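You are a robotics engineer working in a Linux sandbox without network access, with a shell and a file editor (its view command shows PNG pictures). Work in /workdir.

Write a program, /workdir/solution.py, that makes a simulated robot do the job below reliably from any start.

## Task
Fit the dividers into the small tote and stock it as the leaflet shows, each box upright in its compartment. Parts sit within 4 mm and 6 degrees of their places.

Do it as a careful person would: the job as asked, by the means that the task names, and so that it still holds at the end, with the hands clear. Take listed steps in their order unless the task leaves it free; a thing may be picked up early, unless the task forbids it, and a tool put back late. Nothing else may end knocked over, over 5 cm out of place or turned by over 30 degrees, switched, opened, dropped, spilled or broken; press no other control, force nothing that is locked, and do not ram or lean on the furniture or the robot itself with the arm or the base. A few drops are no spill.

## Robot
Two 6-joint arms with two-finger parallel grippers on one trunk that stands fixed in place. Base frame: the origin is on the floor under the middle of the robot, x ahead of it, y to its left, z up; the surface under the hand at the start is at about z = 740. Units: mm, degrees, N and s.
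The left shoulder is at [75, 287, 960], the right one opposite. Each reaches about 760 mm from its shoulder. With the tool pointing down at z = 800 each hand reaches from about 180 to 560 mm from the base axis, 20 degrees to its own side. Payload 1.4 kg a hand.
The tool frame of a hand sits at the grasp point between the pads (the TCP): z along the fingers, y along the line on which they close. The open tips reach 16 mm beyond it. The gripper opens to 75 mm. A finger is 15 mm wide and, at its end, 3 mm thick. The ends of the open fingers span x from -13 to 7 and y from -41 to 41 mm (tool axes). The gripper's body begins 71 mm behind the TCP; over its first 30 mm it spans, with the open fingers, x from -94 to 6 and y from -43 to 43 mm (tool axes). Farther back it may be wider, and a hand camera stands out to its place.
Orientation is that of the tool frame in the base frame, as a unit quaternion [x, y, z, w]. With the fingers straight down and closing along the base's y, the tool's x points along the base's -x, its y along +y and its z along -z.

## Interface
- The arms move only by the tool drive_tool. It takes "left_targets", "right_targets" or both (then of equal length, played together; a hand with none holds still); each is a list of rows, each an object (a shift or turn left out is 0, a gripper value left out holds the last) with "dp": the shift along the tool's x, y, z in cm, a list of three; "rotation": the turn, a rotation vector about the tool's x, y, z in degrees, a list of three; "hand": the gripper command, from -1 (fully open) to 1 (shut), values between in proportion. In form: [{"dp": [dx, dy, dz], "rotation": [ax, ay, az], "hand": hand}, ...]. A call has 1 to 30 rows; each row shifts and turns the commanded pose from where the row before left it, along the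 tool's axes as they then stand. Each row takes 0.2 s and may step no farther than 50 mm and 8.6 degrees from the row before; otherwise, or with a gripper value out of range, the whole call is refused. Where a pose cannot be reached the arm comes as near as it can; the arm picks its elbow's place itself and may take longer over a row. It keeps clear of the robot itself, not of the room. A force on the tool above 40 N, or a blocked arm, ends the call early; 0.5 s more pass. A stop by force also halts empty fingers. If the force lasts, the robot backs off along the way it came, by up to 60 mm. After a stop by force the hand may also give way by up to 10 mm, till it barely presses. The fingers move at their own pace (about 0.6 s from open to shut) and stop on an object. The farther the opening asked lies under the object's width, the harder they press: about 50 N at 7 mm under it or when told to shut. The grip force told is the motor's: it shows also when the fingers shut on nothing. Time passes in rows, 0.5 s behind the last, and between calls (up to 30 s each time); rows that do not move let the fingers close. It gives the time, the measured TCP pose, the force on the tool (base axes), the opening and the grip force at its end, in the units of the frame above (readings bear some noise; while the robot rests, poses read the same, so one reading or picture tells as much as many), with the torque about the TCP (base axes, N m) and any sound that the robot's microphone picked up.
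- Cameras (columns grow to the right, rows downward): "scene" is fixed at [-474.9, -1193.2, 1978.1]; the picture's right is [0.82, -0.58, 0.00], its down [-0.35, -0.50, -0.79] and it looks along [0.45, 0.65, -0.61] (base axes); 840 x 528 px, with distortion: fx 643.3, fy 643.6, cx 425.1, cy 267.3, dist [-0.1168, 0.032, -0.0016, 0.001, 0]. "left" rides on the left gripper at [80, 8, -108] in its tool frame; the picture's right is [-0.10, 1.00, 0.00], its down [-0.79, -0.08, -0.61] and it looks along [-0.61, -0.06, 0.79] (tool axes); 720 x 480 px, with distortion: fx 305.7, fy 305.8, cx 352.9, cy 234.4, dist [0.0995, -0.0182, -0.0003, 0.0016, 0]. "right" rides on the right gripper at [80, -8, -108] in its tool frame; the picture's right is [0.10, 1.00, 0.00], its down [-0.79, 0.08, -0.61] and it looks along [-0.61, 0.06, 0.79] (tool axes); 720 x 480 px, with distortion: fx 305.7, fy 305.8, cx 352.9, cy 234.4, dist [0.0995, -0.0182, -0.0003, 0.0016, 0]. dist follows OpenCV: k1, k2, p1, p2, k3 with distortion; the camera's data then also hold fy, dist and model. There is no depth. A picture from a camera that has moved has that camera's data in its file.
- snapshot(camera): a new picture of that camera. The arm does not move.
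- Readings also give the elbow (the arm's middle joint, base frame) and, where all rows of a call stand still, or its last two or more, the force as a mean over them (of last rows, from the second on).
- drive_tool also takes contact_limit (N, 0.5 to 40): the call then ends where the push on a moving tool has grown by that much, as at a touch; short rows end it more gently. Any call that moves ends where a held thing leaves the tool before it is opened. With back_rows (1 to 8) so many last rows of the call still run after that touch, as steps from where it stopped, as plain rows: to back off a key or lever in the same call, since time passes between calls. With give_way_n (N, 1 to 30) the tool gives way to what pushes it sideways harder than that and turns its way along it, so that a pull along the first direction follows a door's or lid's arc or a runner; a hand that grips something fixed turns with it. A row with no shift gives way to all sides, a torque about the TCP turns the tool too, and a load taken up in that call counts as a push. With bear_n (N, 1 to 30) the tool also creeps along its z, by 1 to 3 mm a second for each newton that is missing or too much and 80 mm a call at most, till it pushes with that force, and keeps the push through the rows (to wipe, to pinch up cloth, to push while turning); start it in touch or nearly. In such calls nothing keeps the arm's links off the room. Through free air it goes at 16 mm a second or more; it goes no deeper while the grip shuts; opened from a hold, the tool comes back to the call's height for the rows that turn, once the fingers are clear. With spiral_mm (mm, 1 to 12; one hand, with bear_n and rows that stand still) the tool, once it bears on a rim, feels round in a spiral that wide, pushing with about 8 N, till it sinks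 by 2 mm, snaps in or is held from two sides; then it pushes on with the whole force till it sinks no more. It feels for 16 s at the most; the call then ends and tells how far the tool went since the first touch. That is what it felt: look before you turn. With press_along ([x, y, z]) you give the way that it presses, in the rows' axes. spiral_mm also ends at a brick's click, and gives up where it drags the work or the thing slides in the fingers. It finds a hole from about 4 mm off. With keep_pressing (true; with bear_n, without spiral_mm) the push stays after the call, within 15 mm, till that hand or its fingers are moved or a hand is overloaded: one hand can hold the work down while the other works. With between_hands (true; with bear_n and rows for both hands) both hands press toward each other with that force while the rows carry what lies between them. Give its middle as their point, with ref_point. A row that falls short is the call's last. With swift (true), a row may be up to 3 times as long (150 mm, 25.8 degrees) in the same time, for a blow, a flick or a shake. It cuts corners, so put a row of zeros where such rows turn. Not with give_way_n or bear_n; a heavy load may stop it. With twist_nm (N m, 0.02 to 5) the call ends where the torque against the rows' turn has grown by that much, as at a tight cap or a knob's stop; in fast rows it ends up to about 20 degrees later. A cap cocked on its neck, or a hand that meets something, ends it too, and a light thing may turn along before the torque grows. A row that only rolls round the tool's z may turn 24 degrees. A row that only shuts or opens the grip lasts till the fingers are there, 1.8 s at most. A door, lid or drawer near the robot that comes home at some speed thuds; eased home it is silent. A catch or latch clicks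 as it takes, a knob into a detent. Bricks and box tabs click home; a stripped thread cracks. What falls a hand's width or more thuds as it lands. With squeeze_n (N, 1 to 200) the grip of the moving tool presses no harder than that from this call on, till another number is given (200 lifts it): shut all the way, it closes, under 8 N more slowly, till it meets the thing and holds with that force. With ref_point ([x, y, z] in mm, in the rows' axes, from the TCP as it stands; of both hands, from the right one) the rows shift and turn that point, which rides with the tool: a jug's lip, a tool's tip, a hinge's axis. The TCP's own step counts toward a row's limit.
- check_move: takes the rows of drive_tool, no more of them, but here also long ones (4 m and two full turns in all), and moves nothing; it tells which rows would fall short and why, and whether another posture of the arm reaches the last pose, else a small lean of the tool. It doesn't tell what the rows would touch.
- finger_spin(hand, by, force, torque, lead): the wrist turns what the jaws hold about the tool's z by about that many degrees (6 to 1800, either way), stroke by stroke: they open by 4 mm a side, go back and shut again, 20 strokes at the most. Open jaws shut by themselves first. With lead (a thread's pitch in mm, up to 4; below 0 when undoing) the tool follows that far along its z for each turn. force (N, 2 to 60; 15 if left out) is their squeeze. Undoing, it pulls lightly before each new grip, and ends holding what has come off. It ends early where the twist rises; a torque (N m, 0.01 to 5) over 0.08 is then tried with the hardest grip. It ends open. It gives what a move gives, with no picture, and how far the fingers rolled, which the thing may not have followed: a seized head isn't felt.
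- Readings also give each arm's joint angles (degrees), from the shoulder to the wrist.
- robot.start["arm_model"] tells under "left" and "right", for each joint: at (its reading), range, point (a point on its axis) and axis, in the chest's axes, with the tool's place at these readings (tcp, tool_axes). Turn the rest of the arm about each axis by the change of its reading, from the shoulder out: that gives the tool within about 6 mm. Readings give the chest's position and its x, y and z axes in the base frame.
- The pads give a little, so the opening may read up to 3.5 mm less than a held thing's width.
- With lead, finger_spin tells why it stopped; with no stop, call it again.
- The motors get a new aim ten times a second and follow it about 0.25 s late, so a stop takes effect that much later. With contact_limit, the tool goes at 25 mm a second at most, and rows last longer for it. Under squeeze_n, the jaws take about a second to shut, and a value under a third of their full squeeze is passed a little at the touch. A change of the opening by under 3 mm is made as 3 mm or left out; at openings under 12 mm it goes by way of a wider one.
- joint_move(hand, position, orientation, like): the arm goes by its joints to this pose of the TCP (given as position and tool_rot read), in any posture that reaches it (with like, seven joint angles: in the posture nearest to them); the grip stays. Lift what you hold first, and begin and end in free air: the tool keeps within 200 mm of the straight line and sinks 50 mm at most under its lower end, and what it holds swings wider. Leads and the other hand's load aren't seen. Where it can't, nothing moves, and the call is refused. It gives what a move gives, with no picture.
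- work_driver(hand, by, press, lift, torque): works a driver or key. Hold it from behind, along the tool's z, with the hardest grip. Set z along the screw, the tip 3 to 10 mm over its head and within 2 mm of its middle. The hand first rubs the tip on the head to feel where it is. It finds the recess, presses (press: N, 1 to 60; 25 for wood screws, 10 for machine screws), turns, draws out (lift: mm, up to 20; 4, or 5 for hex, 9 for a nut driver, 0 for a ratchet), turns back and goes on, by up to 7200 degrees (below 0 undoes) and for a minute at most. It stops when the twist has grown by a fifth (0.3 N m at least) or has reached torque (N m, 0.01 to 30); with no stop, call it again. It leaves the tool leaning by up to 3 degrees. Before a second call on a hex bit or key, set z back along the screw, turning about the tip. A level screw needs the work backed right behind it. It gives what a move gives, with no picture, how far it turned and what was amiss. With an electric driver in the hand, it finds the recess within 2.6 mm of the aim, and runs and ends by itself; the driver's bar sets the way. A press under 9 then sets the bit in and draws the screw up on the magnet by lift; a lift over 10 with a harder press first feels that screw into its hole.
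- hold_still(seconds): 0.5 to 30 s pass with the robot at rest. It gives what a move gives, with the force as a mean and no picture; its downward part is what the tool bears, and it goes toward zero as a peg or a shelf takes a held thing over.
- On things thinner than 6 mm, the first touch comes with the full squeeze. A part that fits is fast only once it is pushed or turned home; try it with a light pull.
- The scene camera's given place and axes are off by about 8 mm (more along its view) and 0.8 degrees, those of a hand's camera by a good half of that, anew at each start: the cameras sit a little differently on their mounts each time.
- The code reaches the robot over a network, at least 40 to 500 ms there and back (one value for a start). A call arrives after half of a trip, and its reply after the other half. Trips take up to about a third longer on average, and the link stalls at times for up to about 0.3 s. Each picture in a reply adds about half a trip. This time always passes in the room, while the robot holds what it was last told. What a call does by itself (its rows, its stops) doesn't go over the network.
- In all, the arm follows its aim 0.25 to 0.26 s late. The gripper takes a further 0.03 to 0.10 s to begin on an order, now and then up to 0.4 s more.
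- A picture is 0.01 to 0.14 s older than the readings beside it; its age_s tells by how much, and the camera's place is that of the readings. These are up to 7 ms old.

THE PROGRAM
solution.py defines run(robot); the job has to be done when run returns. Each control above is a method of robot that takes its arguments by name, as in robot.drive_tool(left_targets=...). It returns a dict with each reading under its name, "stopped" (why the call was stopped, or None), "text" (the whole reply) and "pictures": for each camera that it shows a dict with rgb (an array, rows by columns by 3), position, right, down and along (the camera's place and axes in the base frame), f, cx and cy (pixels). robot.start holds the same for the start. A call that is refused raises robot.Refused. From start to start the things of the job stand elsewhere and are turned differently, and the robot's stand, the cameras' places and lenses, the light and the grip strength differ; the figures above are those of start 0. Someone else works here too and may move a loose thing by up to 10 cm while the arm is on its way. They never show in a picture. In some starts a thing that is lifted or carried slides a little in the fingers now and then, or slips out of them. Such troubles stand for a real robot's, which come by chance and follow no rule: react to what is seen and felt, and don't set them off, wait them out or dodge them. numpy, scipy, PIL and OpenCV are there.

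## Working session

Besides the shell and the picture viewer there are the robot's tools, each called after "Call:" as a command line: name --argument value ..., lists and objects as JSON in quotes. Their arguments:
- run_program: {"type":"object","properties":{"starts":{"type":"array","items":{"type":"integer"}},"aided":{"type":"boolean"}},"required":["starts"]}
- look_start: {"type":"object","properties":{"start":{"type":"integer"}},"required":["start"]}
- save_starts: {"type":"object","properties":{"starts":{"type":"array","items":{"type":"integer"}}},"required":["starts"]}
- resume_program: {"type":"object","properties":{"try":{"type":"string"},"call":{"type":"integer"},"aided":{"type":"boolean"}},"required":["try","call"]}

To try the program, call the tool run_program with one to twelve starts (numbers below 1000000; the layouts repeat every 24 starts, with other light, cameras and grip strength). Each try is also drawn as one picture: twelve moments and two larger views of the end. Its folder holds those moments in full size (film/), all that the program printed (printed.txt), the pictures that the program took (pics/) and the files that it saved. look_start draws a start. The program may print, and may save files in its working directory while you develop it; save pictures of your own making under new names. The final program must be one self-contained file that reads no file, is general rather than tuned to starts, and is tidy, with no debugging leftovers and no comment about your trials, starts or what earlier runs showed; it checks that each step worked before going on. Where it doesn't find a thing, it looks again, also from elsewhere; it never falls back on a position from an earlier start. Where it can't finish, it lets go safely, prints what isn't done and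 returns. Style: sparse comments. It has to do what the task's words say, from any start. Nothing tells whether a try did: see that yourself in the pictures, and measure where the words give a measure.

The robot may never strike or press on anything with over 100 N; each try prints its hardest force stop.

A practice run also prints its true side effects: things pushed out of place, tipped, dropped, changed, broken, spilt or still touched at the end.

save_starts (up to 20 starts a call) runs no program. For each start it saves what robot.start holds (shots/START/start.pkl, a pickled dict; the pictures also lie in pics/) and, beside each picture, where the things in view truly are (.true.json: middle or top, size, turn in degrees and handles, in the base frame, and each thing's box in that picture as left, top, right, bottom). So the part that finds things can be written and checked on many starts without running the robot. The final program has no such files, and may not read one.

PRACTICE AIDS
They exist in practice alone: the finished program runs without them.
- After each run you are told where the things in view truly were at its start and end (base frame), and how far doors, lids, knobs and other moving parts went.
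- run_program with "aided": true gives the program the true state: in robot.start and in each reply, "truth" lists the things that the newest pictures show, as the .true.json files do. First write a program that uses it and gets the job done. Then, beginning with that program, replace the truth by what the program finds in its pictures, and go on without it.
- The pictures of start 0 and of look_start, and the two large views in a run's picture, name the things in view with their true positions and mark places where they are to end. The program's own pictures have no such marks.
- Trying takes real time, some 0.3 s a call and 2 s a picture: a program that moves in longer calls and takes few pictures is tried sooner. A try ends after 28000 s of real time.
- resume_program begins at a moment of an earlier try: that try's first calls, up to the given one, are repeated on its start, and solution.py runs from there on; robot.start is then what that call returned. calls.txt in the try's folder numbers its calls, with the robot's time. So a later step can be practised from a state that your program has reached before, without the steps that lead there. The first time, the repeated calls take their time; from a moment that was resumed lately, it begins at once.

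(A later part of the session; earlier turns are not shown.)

```bash
cd /workdir && cat mod/f_world.py
```

```text
# ---------------------------------------------------------------- seeing

COUNTS = {"tote": 1, "leaflet": 1, "long": 2, "short": 3,
          "blue": 2, "pink": 1, "red": 2, "orange": 2, "purple": 2, "green": 2}


def moved_edges(T, edges):
    return np.concatenate([apply(T, edges[:, :1]), edges[:, 1:] @ T[:3, :3].T], 1)


def thinned(rows, count):
    return rows[np.linspace(0, len(rows) - 1, min(count, len(rows))).astype(int)]


def gap(points, solids, most=100):
    """The distance from each point to the nearest of the solids, up to most."""
    flat = points.reshape(-1, 3)
    nearest, low, high = np.full(len(flat), float(most)), flat.min(0), flat.max(0)
    for T, half in solids:
        middle, extent = T[:3, 3], abs(T[:3, :3]) @ half + most
        if (low < middle + extent).all() and (high > middle - extent).all():
            near = np.flatnonzero(flat[:, 2] < middle[2] + extent[2])
            beyond = abs((flat[near] - middle) @ T[:3, :3]) - half
            nearest[near] = np.minimum(nearest[near], norm(np.maximum(beyond, 0)) + np.minimum(beyond.max(-1), 0))
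    return nearest.reshape(points.shape[:-1])


class World:
    def __init__(self, state, arms):
        self.state, self.arms, self.things = state, arms, []
        self.notes = []
        self.leads, self.stands = [], {}

    def of_kind(self, kind):
        return [thing for thing in self.things if thing.kind == kind]

    def forget(self, thing):
        self.things.remove(thing)
        self.state.reset(thing.slot, 0)
        self.state.unused.append(thing.slot)

    def solids(self, but=()):
        return [solid for thing in self.things if thing not in but for solid in thing.solids()]

    def see(self, arm, picture):
        """Corrects the arm and the things by one picture, and returns the things that it confirms."""
        arm.moved_to(solve_joints(arm.sign, arm.camera_read(picture) @ inverse(arm.camera.anchor)))
        view = self.develop(arm, picture)
        if arm.finger_fits < 3 and arm.opening > 74:
            view.covered = np.zeros_like(view.covered)
            arm.finger_fits += self.track(arm, view, [arm.fingers], 0.75).get(arm.fingers, 0) > 0.75
            view.covered = self.covered(arm)
        self.view = view
        for thing in self.things:
            if thing.parent not in self.arms and not (thing.parent and thing.kind in DIVIDERS):
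                thing.loosen(np.array([0.08, 0.08, 0, 0, 0, 3 / thing.shape.half.max()]))
        before = self.state.copy()
        for _ in range(3):
            shares = self.track(arm, view, self.things)
            if len(shares) < 3 or np.mean([share > 0.6 for share in shares.values()]) >= 0.4:
                break
            self.state.restore(before)
        else:
            if self.uncertainty(arm) > 4:
                return {}
        for thing in list(shares):
            shares[thing] = self.review(arm, view, thing)
        self.discover(arm, view, shares)
        for thing, share in shares.items():
            if share < 0.4 and thing in self.things and thing.parent not in self.arms:
                count, tint = self.tinted(arm, view, thing)
                if count >= 8 and (tint < 0.3 or share < 0.2) and len(self.in_sight(arm, view, [thing]).get(thing, ())) >= 30:
                    self.notes.append(("forget", thing.kind, thing.pose()[:3, 3].round(), share, count, tint))
                    self.forget(thing)
        return {thing: share for thing, share in shares.items() if thing in self.things}

    def uncertainty(self, arm):
        """By how many mm the camera may miss the best known thing."""
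        rates = [self.relative(arm, thing)[1][:3] for thing in self.things if not thing.parent]
        return min([np.sqrt(np.trace(J @ self.state.P @ J.T)) for J in rates], default=99)

    def agreement(self, arm, view, thing):
        """The share of a thing's edge points that agree with the picture: in all, and for the worst direction."""
        edges = self.in_sight(arm, view, [thing]).get(thing)
        if edges is None:
            return 0, 0, 0
        agree = abs(view.edge_offsets(self.relative(arm, thing)[0], edges, 2)[0]) < 0.9
        axis = abs(edges[:, 1]).argmax(1)
        return agree.mean(), min([agree[axis == k].mean() for k in range(3) if sum(axis == k) >= 8], default=1), len(edges)

    def review(self, arm, view, thing):
        """Fits a thing afresh if it seems to have shifted."""
        share, worst, count = self.agreement(arm, view, thing)
        if count < 30 or (share > 0.65 and worst > 0.35):
            return share
        before, anchor = self.state.copy(), thing.anchor
        sigma = np.array([5, 5, 5, 3, 3, 4.0]) * (ON_TABLE if thing.upright else 1)
        if thing.kind in DIVIDERS and not thing.parent:
            sigma[0] = 20
        thing.attach(thing.parent, thing.local(), sigma)
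        self.track(arm, view, [thing], 0.7)
        new_share, new_worst, new_count = self.agreement(arm, view, thing)
        better = new_share > 0.72 and new_worst > 0.55 and new_share + new_worst > share + worst + 0.3 and new_count > 0.7 * count
        self.notes.append(("review", thing.kind, round(share, 2), round(worst, 2), count, round(new_share, 2), round(new_worst, 2), self.state.x[thing.slot].round(1), better))
        if better:
            return new_share
        thing.anchor = anchor
        self.state.restore(before)
        return share

    def covered(self, arm):
        return arm.lens.cover([part for limb in self.arms for part in limb.outline(arm.camera)], 5)

    def develop(self, arm, picture):
        covered = self.covered(arm)
        spots = apply(inverse(arm.camera.pose()), grid(range(200, 620, 6), range(-560, 560, 6), [TABLE]))
        at, clear = arm.lens.locate(spots, covered)
        colours = picture["rgb"][at][clear] + 1.0
        red, blue = np.log(colours[:, ::2] / colours[:, 1:2]).T
        colours = colours[(red > 0.04) & (red < 0.42) & (blue < -0.08) & (blue > -0.4) & (red - blue > 0.2)]
        if len(colours) > 300:
            arm.table_tints.append(np.median(colours, 0))
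        return View(picture["rgb"], arm.lens, covered, np.median(arm.table_tints or [TABLE_TINT], 0))

    def in_sight(self, arm, view, things):
        """The edge points of each thing that nothing hides."""
        camera, solids, sights = arm.camera.pose(), self.solids(), {}
        for thing in things:
            points = apply(thing.pose(), thing.shape.edges[:, 0])
            seen = apply(inverse(camera), points)
            clear = view.lens.locate(seen, view.covered)[1] & (norm(seen) < 800)
            if clear.any():
                clear[clear] = ~hidden(camera[:3, 3], points[clear], solids)
            if clear.sum() >= 12:
                sights[thing] = thing.shape.edges[clear]
        return sights

    @staticmethod
    def relative(arm, thing):
        """A thing's pose in the camera's frame, and the rates of its twist by the state."""
        T = thing.pose()
        return inverse(arm.camera.pose()) @ T, adjoint(inverse(T)) @ (thing.jacobian() - arm.camera.jacobian())

    def align(self, arm, view, sights):
        """Searches coarsely wherever the state is too uncertain for the fine fit to catch."""
        P = self.state.P.copy()
        relations = {thing: self.relative(arm, thing) for thing in sights}
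        rates = {thing: view.edge_offsets(T, thinned(sights[thing], 20), 2)[1] @ J for thing, (T, J) in relations.items()}

        def blur(thing):
            return np.sqrt(np.mean(np.sum(rates[thing] @ P * rates[thing], 1)).clip(0))

        standing = [thing for thing in sights if thing.parent not in self.arms]
        for group in [standing] * (len(standing) > 1) + [[thing] for thing in sights]:
            lead = min(group, key=blur)
            if blur(lead) < 1.3 or sum(len(sights[thing]) for thing in group) < 20:
                continue
            T, J = self.relative(arm, lead)
            S = J @ P @ J.T + 1e-4 * np.eye(6)
            root = np.linalg.cholesky(S)
            edges = thinned(np.concatenate([moved_edges(inverse(lead.pose()) @ thing.pose(), sights[thing])
                                            for thing in group]), 140)
            count = int(np.clip(150 * blur(lead), 400, 3000))
            best = climb(lambda v, tolerance: (view.edge_score(T @ from_twist(v @ root.T), edges, tolerance)
                                               - 0.1 * (v ** 2).sum(1)),
                         RNG.normal(size=(2 * count, 6)) * 1.3, np.full(6, 0.5), min(3 * blur(lead), 16), count)
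            found, gain = T @ from_twist(root @ best), P @ J.T @ np.linalg.inv(S)
            for _ in range(2):
                self.state.x += gain @ to_twist(inverse(self.relative(arm, lead)[0]) @ found)
            P -= gain @ J @ P

    def track(self, arm, view, things, least=0.5, search=True):
        """An iterated Kalman update from those of the things whose edges agree with the picture."""
        state, prior = self.state, self.state.x.copy()
        if search:
            self.align(arm, view, self.in_sight(arm, view, things))
        sights = self.in_sight(arm, view, things)
        agreement = {}
        for reach in (5, 4, 3, 3, 2, 2):
            rates, weights, pulls = [], [], []
            for thing, edges in sights.items():
                T, J = self.relative(arm, thing)
                offsets, slopes = view.edge_offsets(T, edges, reach)
                agreement[thing] = np.mean(abs(offsets) < 0.45 * reach)
                if agreement[thing] > (least if reach == 2 else 0.4):
                    trust = 100 / max(len(edges), 40) * min(1, 300 / norm(T[:3, 3])) ** 2
                    w = trust * (abs(offsets) < 50) / (1 + (3 * offsets / reach) ** 2) ** 2
                    rates.append(J)
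                    weights.append(slopes.T * w @ slopes @ J)
                    pulls.append(slopes.T @ (w * offsets))
            if not rates:
                state.x[:] = prior
                return agreement
            J, HJ = np.vstack(rates), np.vstack(weights)
            gain = np.linalg.solve((np.eye(len(J)) + HJ @ state.P @ J.T).T, J @ state.P).T
            state.x[:] = prior + gain @ (np.concatenate(pulls) + HJ @ (state.x - prior))
        state.P -= gain @ HJ @ state.P
        state.P[:] = (state.P + state.P.T) / 2
        return agreement

    def guess(self, arm, view, kind, taken):
        """The likeliest pose on the table of a thing of this kind among the pixels not yet explained."""
        shape, camera = SHAPES[kind], arm.camera.pose()
        level = TABLE + 6 * (kind in DIVIDERS) + shape.half[2]
        pixels = np.argwhere(view.tints[shape.tint] & ~taken & ~view.covered)[:, ::-1]
        if len(pixels) < 120:
            return None
        count = 3000
        rays = view.lens.rays(pixels[RNG.integers(len(pixels), size=count)]) @ camera[:3, :3].T
        skin = shape.skin[shape.skin_normals[:, 2] > 0.1]
        skin = skin[RNG.integers(len(skin), size=count)]
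        yaws = RNG.uniform(-90, 90, count) * (0.4 if kind in ("tote", "leaflet") else 1)
        ranges = (level + skin[:, 2] - camera[2, 3]) / np.minimum(rays[:, 2], -1e-3)
        spots = (camera[:3, 3] + rays * ranges[:, None] - apply(turn(Z, yaws), skin[:, None])[:, 0])[:, :2]
        near = ((spots > WORK_AREA[0]) & (spots < WORK_AREA[1])).all(1) & (ranges * norm(rays) < 620)
        if near.mean() * len(pixels) < 80:
            return None
        edges = thinned(shape.edges, 70)

        def poses(v):
            return shift(v[..., 0], v[..., 1], level) @ turn(Z, v[..., 2])

        def score(v, tolerance):
            T = inverse(camera) @ poses(v)
            shown, tinted = view.skin(T, shape)
            fresh = ~taken[view.lens.locate(apply(T, shape.skin), view.covered)[0]]
            return (view.edge_score(T, edges, tolerance)
                    + (shown * np.where(tinted & fresh, 0.5, -0.8)).sum(-1) * 40 / len(shape.skin))

        sigma = np.array([5, 5, 250 / shape.half.max()])
        best = climb(score, np.column_stack([spots, yaws])[near], sigma, 12, 500)
        return poses(best) if score(best[None], 3)[0] > 4 else None

    def tinted(self, arm, view, thing):
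        """How many of a thing's skin points are in view, and the share of them that has its tint."""
        T, camera = thing.pose(), arm.camera.pose()
        shown, tinted = view.skin(inverse(camera) @ T, thing.shape)
        shown &= ~hidden(camera[:3, 3], apply(T, thing.shape.skin), self.solids(but=[thing]))
        return shown.sum(), tinted[shown].sum() / max(shown.sum(), 1)

    def discover(self, arm, view, shares):
        """Adds the things that the picture shows and that were not known there."""
        def extent(things):
            return view.lens.cover([apply(inverse(arm.camera.pose()) @ T, half * CORNERS)
                                    for thing in things for T, half in thing.solids()], 4)

        taken = extent([thing for thing, share in shares.items() if share > 0.5])
        for kind in ("purple", "blue", "green", "orange", "red", "tote", "leaflet", "long", "short"):
            misses = 0
            while misses < 2 and self.state.unused and (kind in BOXES or COUNTS[kind] > sum(
                    shares.get(thing, 1) > 0.5 for thing in self.of_kind(kind))):
                T = self.guess(arm, view, kind, taken)
                if T is None:
                    break
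                name = self.shade(arm, view, T) if kind == "red" else kind
                before = self.state.copy()
                thing = Thing(self.state, name, None, shift(z=SHAPES[name].half[2] - SHAPES[kind].half[2]) @ T,
                              (25, 25, 0.1, 0.05, 0.05, 10))
                rivals = [other for other in self.things if self.overlap(thing, other)]
                self.things = [other for other in self.things if other not in rivals] + [thing]
                self.track(arm, view, [thing], 0.7, search=False)
                found = self.convincing(arm, view, thing) and all(
                    other.kind == name or shares.get(other, 0) < 0.5 for other in rivals)
                taken |= extent([thing])
                self.things += rivals
                if found:
                    shares[self.adopt(thing, rivals)] = 1
                else:
                    self.state.restore(before)
                    self.forget(thing)
                    misses += 1

    def adopt(self, thing, rivals):
        """Lets a new find take the place of what was wrongly believed to be there."""
        if thing.kind in ("tote", "leaflet") and len(self.of_kind(thing.kind)) > 1:
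            rivals = rivals + self.of_kind(thing.kind)[:1]
        for other in set(rivals):
            if other.kind == thing.kind:
                for child in self.things:
                    child.parent = thing if child.parent is other else child.parent
            self.forget(other)
        return thing

    @staticmethod
    def overlap(thing, other):
        if isinstance(other.parent, Limb):
            return False
        points = apply(thing.pose(), thing.shape.edges[:, 0] * 0.98)
        return (gap(points, other.solids()) < 0.5).mean() > 0.05 or norm(thing.pose()[:3, 3] - other.pose()[:3, 3]) < 20

    def shade(self, arm, view, T):
        """Tells the red box from the pink one by its top."""
        top = grid(range(-22, 23, 3), range(-22, 23, 3), [BOXES["red"] / 2])
        at, clear = view.lens.locate(apply(inverse(arm.camera.pose()) @ T, top), view.covered)
        redness = np.percentile(view.redness[at][clear], 70) if clear.any() else 0
        self.notes.append(("shade", round(float(redness), 2)))
        return "red" if redness > 0.56 else "pink"

    def convincing(self, arm, view, thing):
        shape, camera = thing.shape, arm.camera.pose()
        share, worst, count = self.agreement(arm, view, thing)
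        skin = apply(thing.pose(), shape.skin[shape.skin_normals[:, 2] > 0.1])
        shown = view.lens.locate(apply(inverse(camera), skin), view.covered)[1]
        shown &= ~hidden(camera[:3, 3], skin, self.solids(but=[thing]))
        least = {"tote": 0.4, "leaflet": 0.2, "long": 0.93, "short": 0.93}.get(thing.kind, 0.6)
        tint = self.tinted(arm, view, thing)[1]
        sigma = 99
        if share > 0.7 and worst > 0.5 and count >= 40 and tint > 0.5:
            offsets, slopes = view.edge_offsets(self.relative(arm, thing)[0], self.in_sight(arm, view, [thing])[thing], 2)
            slopes = slopes[abs(offsets) < 0.9][:, [0, 1, 5]]
            sigma = np.sqrt(np.trace(np.linalg.inv(slopes.T @ slopes + 1e-3 * np.eye(3))[:2, :2]))
            self.leads.append((thing.kind, thing.pose()))
        ok = shown.mean() >= least and sigma < 1.5
        self.notes.append(("new", thing.kind, thing.pose()[:2, 3].round(), *np.round([share, worst, count, shown.mean(), tint, sigma], 2), ok))
        return ok
```

```bash
cd /workdir && cat mod/g_arm.py mod/h_job.py
```

```text
# ---------------------------------------------------------------- moving

DITHER = np.outer([1.6, -1.6, 1.3, -1.1, 0.9, -0.7, 0.4, 0], FRICTION * [1, 1, -1, 1, 1, 1])
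PARKED = np.array([-35, -12, 105, 70, 90, 0.0])
# What the robot keeps clear of by its own readings: its plate, its column and the arms' feet.
TRUNK = [(shift(30, 0, 830), np.array([139, 440, 36])), (shift(0, 0, 1200), np.array([65, 65, 500])),
         *[(shift(60, y, 930), np.array([68, 68, 70])) for y in (-300, 300)]]


class Mishap(Exception):
    """A step did not go as planned; the job takes stock and goes on."""


class Arm(Limb):
    def __init__(self, robot, state, side):
        super().__init__(state, side, robot.start)
        self.robot = robot
        self.aim, self.bias, self.in_step = self.q, np.zeros(6), False

    def read(self, reply):
        self.moved_to(self.joints_read(reply))
        self.opening = reply[self.side + "_opening"]

    def send(self, rows, **options):
        for k in range(0, len(rows), 30):
            reply = self.robot.drive_tool(**{self.side + "_targets": rows[k:k + 30]}, **options)
            self.read(reply)
            trouble = reply["stopped"] or next((key for key in reply if "out of reach" in key), None)
            if trouble:
                self.aim, self.bias, self.in_step = self.q, np.zeros(6), False
                raise Mishap(f"{self.side} arm: {trouble}")

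    def resync(self):
        """Makes the commanded pose known, at the start and after a stop."""
        T = forward(self.sign, self.q)
        self.aim, self.in_step = self.q, True
        try:
            self.read(self.robot.joint_move(hand=self.side, position=T[:3, 3].tolist(),
                                            orientation=Rotation.from_matrix(T[:3, :3]).as_quat().tolist(),
                                            like=np.insert(self.q, 2, 0).tolist()))
        except self.robot.Refused:
            self.in_step = False

    def drive(self, waypoints, speed=40):
        """Goes through joint waypoints, in rows of at most speed mm."""
        if not self.in_step:
            self.resync()
        path = [self.aim]
        for q in waypoints:
            way = forward(self.sign, np.linspace(path[-1], q, 9))
            steps = to_twist(inverse(way[:-1]) @ way[1:])
            count = 8 * max(norm(steps[:, :3]).max() / speed, norm(steps[:, 3:]).max() / min(speed / 5, 8))
            path += list(np.linspace(path[-1], q, 1 + max(1, int(np.ceil(count))))[1:])
        poses = forward(self.sign, np.array(path))
        self.aim = path[-1]
        self.send([{"dp": (step[:3] / 10).tolist(), "rotation": step[3:].tolist()}
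                   for step in to_twist(inverse(poses[:-1]) @ poses[1:])])

    def set_opening(self, opening, **options):
        self.send([{"hand": float(np.clip(1 - opening / 37.5, -1, 1))}, {}], **options)

    def reach(self, T):
        q = self.joints_for(T)
        if np.min(joint_margin(q)) < -0.5:
            raise Mishap(f"out of the {self.side} arm's reach")
        return q

    def raised(self, T, height):
        """The pose straight above T, by that height or as far as the arm reaches."""
        rises = shift(z=np.linspace(0, height, 25)) @ T
        return rises[np.cumprod(joint_margin(self.joints_for(rises[1:])) > 2).sum()]

    def glide(self, T, speed=15, dither=DITHER):
        """Goes in a straight line, leading each joint by its friction, and comes to rest there."""
        start = self.pose()
        twist = to_twist(inverse(start) @ T)
        count = int(np.ceil(max(norm(twist[:3]) / speed, norm(twist[3:]) * 5 / speed, 1)))
        line = np.vstack([self.q, self.reach(start @ from_twist(np.arange(1, count + 1)[:, None] / count * twist))])
        lead = FRICTION * np.clip(np.diff(line, axis=0) / 0.2, -1, 1) * 0.8
        self.drive([*(line[1:] + lead + self.bias), *(line[-1] + self.bias + dither)])
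        if len(dither):
            self.learn(line[-1])

    def settle(self, T):
        """Shakes the joints free of their friction at a pose nearby."""
        q = self.reach(T)
        self.drive(q + self.bias + DITHER)
        self.learn(q)

    def learn(self, q):
        self.bias = np.clip(self.bias + 0.4 * np.clip(q - self.q, -FRICTION, FRICTION), -2 * FRICTION, 2 * FRICTION)

    def lift(self, height):
        self.glide(self.raised(self.pose(), height), dither=DITHER[:0])

    def clearance(self, q, solids, opening=None, load=None, between=(), other=None):
        """The room in mm around the arm at each row of joints; the fingers may touch the solids between them."""
        q, opening = np.atleast_2d(q), self.opening if opening is None else opening
        slight = np.vstack([finger_points(opening, side) for side in (-1, 1)] + ([] if load is None else [load]))
        true, read = self.frames(q), with_tool(link_frames(self.sign, q))
        centres, points = self.ball_centres(true), apply(true[:, 6], slight)
        radii, hand = self.balls[:, 3] + np.where(self.links < 3, 10, 4), self.links > 2
        rooms = [np.minimum(gap(centres, [*solids, *between]), centres[..., 2] - TABLE) - radii,
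                 np.minimum(gap(points, solids, 35), points[..., 2] - TABLE),
                 gap(self.ball_centres(read)[:, hand], TRUNK) - radii[hand] + 10,
                 gap(apply(read[:, 6], slight), TRUNK, 35)]
        if other is not None:
            rooms.append((norm(centres[:, :, None] - other[:, :3]) - other[:, 3]).min(2) - radii - 15)
            rooms.append((norm(points[:, ::3, None] - other[:, :3]) - other[:, 3]).min(2) - 15)
        return np.hstack(rooms).min(1)

    def load(self):
        return apply(self.held.local(), thinned(self.held.shape.edges[:, 0], 90)) if self.held else None

    def bulk(self, q=None):
        """Balls (x, y, z, radius) that take in the arm and, with the smallest radius, its fingers and load."""
        frames = self.frames(self.q if q is None else q)
        slight = np.vstack([finger_points(self.opening, side)[::4] for side in (-1, 1)]
                           + ([self.load()[::2]] if self.held else []))
        return np.vstack([np.column_stack([self.ball_centres(frames), self.balls[:, 3]]),
                          np.column_stack([apply(frames[6], slight), np.full(len(slight), 4)])])

    def route(self, goal, solids, other):
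        """Joint waypoints that keep the arm and its load clear on the way to the goal, or None."""
        def room(q):
            return self.clearance(q, solids, load=self.load(), other=other)

        ends = np.array([self.q, goal])
        tools, rooms = self.pose(ends), room(ends)

        def free(a, b):
            way = np.linspace(a, b, 2 + int(abs(b - a).max() / 3))
            off = norm(self.pose(way)[:, None, :3, 3] - tools[:, :3, 3])
            return (room(way) >= np.minimum((rooms - 3 + 0.15 * off).min(1), 22)).all()

        if free(self.q, goal):
            return [goal]
        inward = (self.stand.anchor[:3, 3] - tools[:, :3, 3]) * [1, 1, 0]
        for attempt in range(200):
            raised = pose(inward * RNG.uniform(-0.002 * attempt, min(0.02 * attempt, 0.5), (2, 1))
                          + Z * RNG.uniform(20, 60 + 2 * attempt, (2, 1)))
            vias = self.joints_for(raised @ tools) + RNG.normal(size=(2, 6)) * max(attempt - 30, 0) / 8
            if joint_margin(vias).min() > 3 and free(self.q, vias[0]) and free(vias[1], goal):
                middle = vias.mean(0) + (PARKED - vias.mean(0)) * [0, 1, 1, 0, 0, 0] * RNG.uniform(0.2, 1)
                if free(*vias):
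                    return [*vias, goal]
                if free(vias[0], middle) and free(middle, vias[1]):
                    return [vias[0], middle, vias[1], goal]
        return None


# ---------------------------------------------------------------- going places and looking

def slab(top):
    """The space over the whole table up to that height."""
    return shift(520, 0, TABLE), np.array([400, 800, top - TABLE])


class Cell:
    def __init__(self, robot):
        self.robot, state = robot, Filter(46)
        self.arms = [Arm(robot, state, side) for side in ("right", "left")]
        self.world = World(state, self.arms)
        self.surveyed = False

    def other(self, arm):
        return self.arms[arm is self.arms[0]]

    def obstacles(self, but=()):
        solids = self.world.solids(but=[*but, *(arm.held for arm in self.arms)])
        solids += [stand for kind, stand in self.world.stands.items() if kind not in but]
        if not self.surveyed:
            solids.append(slab(870))
        if not self.world.of_kind("leaflet"):
            solids.append((shift(800, 0, TABLE), np.array([200, 380, 280])))
        return solids

    def travel(self, arm, goal):
        """Goes to these joints, if it can above all that someone may have moved unseen."""
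        solids, other = self.obstacles(), self.other(arm).bulk()
        high = arm.clearance([arm.q, goal], [slab(828)], load=arm.load()).min() > 0
        way = high and arm.route(goal, [*solids, slab(828)], other) or arm.route(goal, solids, other)
        if not way:
            raise Mishap(f"no free way for the {arm.side} arm")
        arm.bias = arm.bias * 0.5
        arm.drive(way, 28 if arm.held else 42)

    def park(self, arm):
        if abs(arm.aim - PARKED).max() > 1:
            self.travel(arm, PARKED)

    def look(self, arm):
        return self.world.see(arm, self.robot.snapshot(camera=arm.side)["pictures"][arm.side])

    def viewpoint(self, arm, targets, worth, ranges, other=None, count=3000):
        """Joints from which the camera has the best view; worth(eyes, visible) rates each candidate."""
        azimuth, slant = RNG.uniform(-180, 180, count), RNG.uniform(5, 60, count)
        aims = targets[RNG.integers(len(targets), size=(count, 3))]
        aims = np.where(RNG.random((count, 1)) < 0.5, aims.mean(1), aims[:, 0])
        cameras = (pose(aims) @ turn(Z, azimuth) @ turn(X, 180 + slant) @ shift(z=-RNG.uniform(*ranges, count))
                   @ turn(Z, RNG.normal(0, 20, count)) @ turn(X, -RNG.uniform(15, 30, count)))
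        joints = arm.joints_for(cameras @ inverse(arm.camera.local()))
        reached = joint_margin(joints) > 8
        joints, cameras = joints[reached], cameras[reached]
        other = self.other(arm).bulk() if other is None else other
        eyes = cameras[:, :3, 3]
        visible = arm.lens.locate(apply(inverse(cameras), targets), arm.lens.cover(arm.outline(arm.camera)[:3], 14, rim=16))[1]
        visible &= ~hidden(eyes, targets, self.world.solids(but=[limb.held for limb in self.arms]))
        sight = targets - eyes[:, None]
        for *centre, radius in other[other[:, 3] > 4]:
            along = np.clip((sight * (centre - eyes[:, None])).sum(-1) / (sight ** 2).sum(-1), 0, 1)
            visible &= norm(eyes[:, None] + along[..., None] * sight - centre) > radius + 5
        rating = worth(eyes, visible) * (1 - abs(joints - arm.q).max(1) / 900)
        for best in np.array_split(np.argsort(-rating), 1 + len(rating) // 25):
            roomy = arm.clearance(joints[best], self.obstacles(), load=arm.load(), other=other) > 25
            if roomy.any():
                return joints[best[roomy][0]], rating[best[roomy][0]], visible[best[roomy][0]]
        return arm.q, 0, np.zeros(len(targets), bool)

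    def inspect(self, points, arms=None, ranges=(170, 400)):
        """Looks at these points, all in one picture if it can, with the arm that sees them best."""
        def worth(eyes, visible):
            return visible.mean(1) ** 4 * (1 - norm(eyes - points.mean(0)) / 1200)

        options = [(*self.viewpoint(arm, points, worth, ranges), arm) for arm in arms or self.arms]
        q, _, _, arm = max(options, key=lambda option: option[1])
        self.travel(arm, q)
        return self.look(arm)

    def missing(self):
        return [kind for kind, count in COUNTS.items() if len(self.world.of_kind(kind)) < count]

    def survey(self):
        """Looks over the table until everything has been seen."""
        spots = grid(range(180, 830, 45), range(-680, 580, 45), [830])
        unseen = np.ones(len(spots))

        def in_range(eyes):
            return norm(spots - eyes[:, None]) < np.minimum(500, 1.7 * (eyes[:, 2:] - 830))

        for turn_number in range(30):
            arm = self.arms[turn_number // 4 % 2]
            if turn_number >= 8 and not self.missing():
                break
            self.park(self.other(arm))
            leads = [lead for lead in self.world.leads if lead[0] in self.missing()]
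            if turn_number >= 8 and turn_number % 2 and leads:
                kind, T = leads[RNG.integers(len(leads))]
                self.inspect(apply(T, 1.15 * SHAPES[kind].skin[SHAPES[kind].skin_normals[:, 2] > 0.1]), ranges=(220, 450))
                continue

            def worth(eyes, visible):
                return (visible * in_range(eyes)) @ unseen

            q, _, visible = self.viewpoint(arm, spots, worth, (260, 420))
            self.travel(arm, q)
            self.look(arm)
            unseen[visible & in_range(arm.camera.pose()[None, :3, 3])[0]] *= 0.3
        self.surveyed = not self.missing()
```

```bash
cd /workdir && cat mod/i_plan.py
```

```text
# ---------------------------------------------------------------- planning

Move = collections.namedtuple("Move", "cost arm thing grasp goal")
NO_MOVE = Move(np.inf, None, None, None, None)
EASY, HARD = 15, 40


def grasps_of(kind):
    """Tool poses in a thing's frame, and what speaks against each."""
    half = SHAPES[kind].half
    if kind in BOXES:
        pitch, along = grid((-20, -10, 0, 10, 20, 30, 37, 44, 51, 58, 65), (0, -6, -12, -17)).T
        cost = (along / 6) ** 2
    else:
        pitch, along = grid((-40, -30, -20, -10, 0, 10, 20, 30, 37, 44, 51, 58), np.arange(24 - half[0], half[0] - 22, 7)).T
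        cost = (along / 28) ** 2
    tip = 15 * np.cos(np.radians(pitch)) + 6 * abs(np.sin(np.radians(pitch)))
    return shift(along, 0, half[2] - 22 + tip) @ pointing(0, pitch), cost + (pitch / 20) ** 2


def turns_of(kind):
    return turn(Z, np.arange(0, 360, 90 if kind in BOXES else 180))


def misfit(kind, T, goal):
    """The twist from a goal to the nearest like pose of a thing."""
    twists = to_twist(inverse(goal) @ T @ turns_of(kind))
    return twists[np.argmin(norm(twists[:, 3:]))]


def openings_of(kind):
    """How far the fingers may open beside a thing, the widest first."""
    return (75, 70, 66, 62) if kind in BOXES else (24, 15)


class Planner(Cell):
    def __init__(self, robot):
        super().__init__(robot)
        self.setbacks = []

    @property
    def tote(self):
        return self.world.of_kind("tote")[0]

    def over_tote(self, points):
        return (abs(apply(inverse(self.tote.pose()), points)[..., :2]) < self.tote.shape.half[:2]).all(-1)

    def occupant(self, slot):
        """The thing that stands in a slot, well or not."""
        kind, local = slot
        for thing in self.world.of_kind(kind):
            twist = misfit(kind, thing.pose(), self.tote.pose() @ local)
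            if thing.parent not in self.arms and norm(twist[:3]) < 20 and norm(twist[3:]) < 25:
                return thing
        return None

    def loose(self):
        placed = [self.occupant(slot) for step in STEPS for slot in step]
        return [thing for thing in self.world.things if thing not in placed and thing.kind in (*BOXES, *DIVIDERS)]

    def strain(self, arm, thing, T, grasps, rise, but=()):
        """What it costs to have the thing at T in each grasp and each of its like turns; infinite where it cannot be."""
        tools = T @ turns_of(thing.kind) @ grasps[:, None]
        joints = arm.joints_for(shift(z=(0, min(rise, 45), rise)) @ tools[:, :, None])
        margin = joint_margin(joints).min(-1)
        able = margin > 3
        cost = np.where(able, np.maximum(12 - margin, 0) / 2, np.inf)
        if able.any():
            room = arm.clearance(joints[able][:, :2].reshape(-1, 6), self.obstacles(but=[thing, *but]),
                                 openings_of(thing.kind)[-1], between=thing.solids(T))
            room = room.reshape(-1, 2).min(1)
            cost[able] += np.where(room > 1, np.maximum(7 - room, 0), np.inf)
        for limb, tool in self.setbacks:
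            if limb is arm:
                off = inverse(tool) @ tools
                cost += 12 * np.exp(-(norm(off[..., :3, 3]) / 30) ** 2 - 12 * (3 - np.trace(off[..., :3, :3], 0, -2, -1)))
        return cost

    def best_move(self, thing, start, goal, memo, but=(), rises=(45, 88)):
        """The cheapest way to bring a thing from one pose to another, as if the things in but were not there."""
        grasps, costs = grasps_of(thing.kind)
        best = Move(np.inf, None, thing, None, goal)
        for arm in self.arms:
            strains = []
            for T, rise in zip((start, goal), rises):
                key = (arm, thing, T.tobytes(), rise, *but)
                if key not in memo:
                    memo[key] = self.strain(arm, thing, T, grasps, rise, but)
                strains.append(memo[key])
                if strains[0].min() == np.inf:
                    break
            total = costs + sum(strain.min(1) for strain in strains)
            k = np.argmin(total)
            if total[k] < best.cost:
                best = Move(total[k], arm, thing, turns_of(thing.kind)[np.argmin(strains[0][k])] @ grasps[k], goal)
        return best

    def free_spots(self, box, near, away=None):
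        """Poses on the table with room around them for a box, the handiest first."""
        spots = grid(range(220, 561, 20), range(-560, 501, 20), [TABLE + 10])
        room = gap(spots, self.obstacles(but=[box]))
        free = (room > 52) & ~self.over_tote(spots) & (away is None or norm(spots[:, :2] - away) > 230)
        spots, room = spots[free], room[free]
        spots = spots[np.argsort(norm(spots[:, :2] - near) - 3 * room + RNG.uniform(0, 120, len(spots)))][:60]
        return shift(spots[:, 0], spots[:, 1], TABLE + box.shape.half[2]) @ turn(Z, RNG.uniform(-45, 45, len(spots)))

    def relay(self, thing, goal, stops, memo):
        """The first of two moves that bring a thing to its goal by way of one of the stops."""
        found = [NO_MOVE]
        for stop in stops:
            second = self.best_move(thing, stop, goal, memo)
            first = self.best_move(thing, thing.pose(), stop, memo) if second.cost < np.inf else NO_MOVE
            if first.cost < np.inf:
                found.append(first._replace(cost=first.cost + second.cost + 6))
            if len(found) > 6:
                break
        return min(found, key=lambda move: move.cost)

    def clear_away(self, box, away, memo):
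        """A move that takes a box out of the way."""
        moves = [self.best_move(box, box.pose(), stop, memo) for stop in self.free_spots(box, box.pose()[:2, 3], away)[:12]]
        return min([NO_MOVE, *moves], key=lambda move: move.cost)

    def unblock(self, move, memo):
        """A move that takes away the box that hinders this one most."""
        thing, spot = move.thing, move.thing.pose()[:2, 3]
        found = [NO_MOVE]
        for box in self.loose():
            if box.kind in BOXES and box is not thing and min(norm(box.pose()[:2, 3] - [spot, move.goal[:2, 3]])) < 220:
                freed = self.best_move(thing, thing.pose(), move.goal, memo, [box])
                if freed.cost + 6 < move.cost:
                    away = self.clear_away(box, spot, memo)
                    found.append(away._replace(cost=away.cost + freed.cost + 6))
        return min(found, key=lambda move: move.cost)

    def assign(self, slots, memo):
        """A direct move for each of the slots."""
        moves = []
        for kind in dict.fromkeys(kind for kind, _ in slots):
            goals = [self.tote.pose() @ local for name, local in slots if name == kind]
            things = [thing for thing in self.loose() if thing.kind == kind]
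            table = [[self.best_move(thing, thing.pose(), goal, memo) for thing in things] for goal in goals]
            moves += min(([row[k] for row, k in zip(table, order)]
                          for order in itertools.permutations(range(len(things)), min(len(goals), len(things)))),
                         key=lambda chosen: sum(min(move.cost, HARD) for move in chosen))
        return moves

    def plan(self, slots):
        """The next move, for the slot that is hardest to fill."""
        memo = {}
        moves = sorted(self.assign(slots, memo), key=lambda move: -move.cost)
        for move in moves:
            options = [move]
            if move.cost > EASY:
                if move.thing.kind in BOXES:
                    stops = self.free_spots(move.thing, (move.goal + move.thing.pose())[:2, 3] * [0.3, 0.5])
                else:
                    stops = [other.goal for other in moves if other is not move]
                options += [self.relay(move.thing, move.goal, stops, memo), self.unblock(move, memo)]
            best = min(options, key=lambda option: option.cost)
            if best.cost < np.inf:
                return best
        return NO_MOVE

    def plan_drag(self, kind, slots):
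        """A small move of a stand, by one of its dividers, that brings them all within easy reach; else NO_MOVE."""
        dividers = [thing for thing in self.world.of_kind(kind) if not thing.parent]
        (place, half), memo, others = self.world.stands[kind], {}, self.obstacles(but=[kind, *dividers])
        goals = [self.tote.pose() @ local for _, local in slots]
        points = np.vstack([apply(place, grid(*[np.linspace(-1, 1, 9)] * 2, [1]) * half)]
                           + [apply(divider.pose(), divider.shape.edges[::3, 0]) for divider in dividers])

        def worst(D, bound):
            cost = 0
            for divider in sorted(dividers, key=lambda divider: -costs.get(divider, 0)):
                if cost < bound:
                    cost = max(cost, min(self.best_move(divider, D @ divider.pose(), goal, memo, dividers).cost for goal in goals))
                    costs.setdefault(divider, cost)
            return cost

        costs = {}
        for divider in dividers:
            costs[divider] = min(self.best_move(divider, divider.pose(), goal, memo, dividers).cost for goal in goals)
        best = NO_MOVE._replace(cost=min(max(costs.values(), default=0), 99) - 10)
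        for _ in range(80 * (best.cost > 5)):
            twist = np.array([*apply(turn(Z, RNG.uniform(0, 360)), X[None] * RNG.uniform(10, 38))[0], 0, 0, RNG.uniform(-22, 22)])
            way = place @ from_twist(np.linspace(0.2, 1, 5)[:, None] * twist) @ inverse(place)
            if gap(apply(way, points), others).min() < min(8, gap(points, others).min()):
                continue
            cost = worst(way[-1], best.cost) + norm(twist) / 20
            for divider in dividers * int(cost < best.cost):
                move = self.best_move(divider, divider.pose(), way[-1] @ divider.pose(), memo, dividers, (45, 45))
                if cost + move.cost / 5 < best.cost:
                    best = move._replace(cost=cost + move.cost / 5)
        return best if best.arm else NO_MOVE
```

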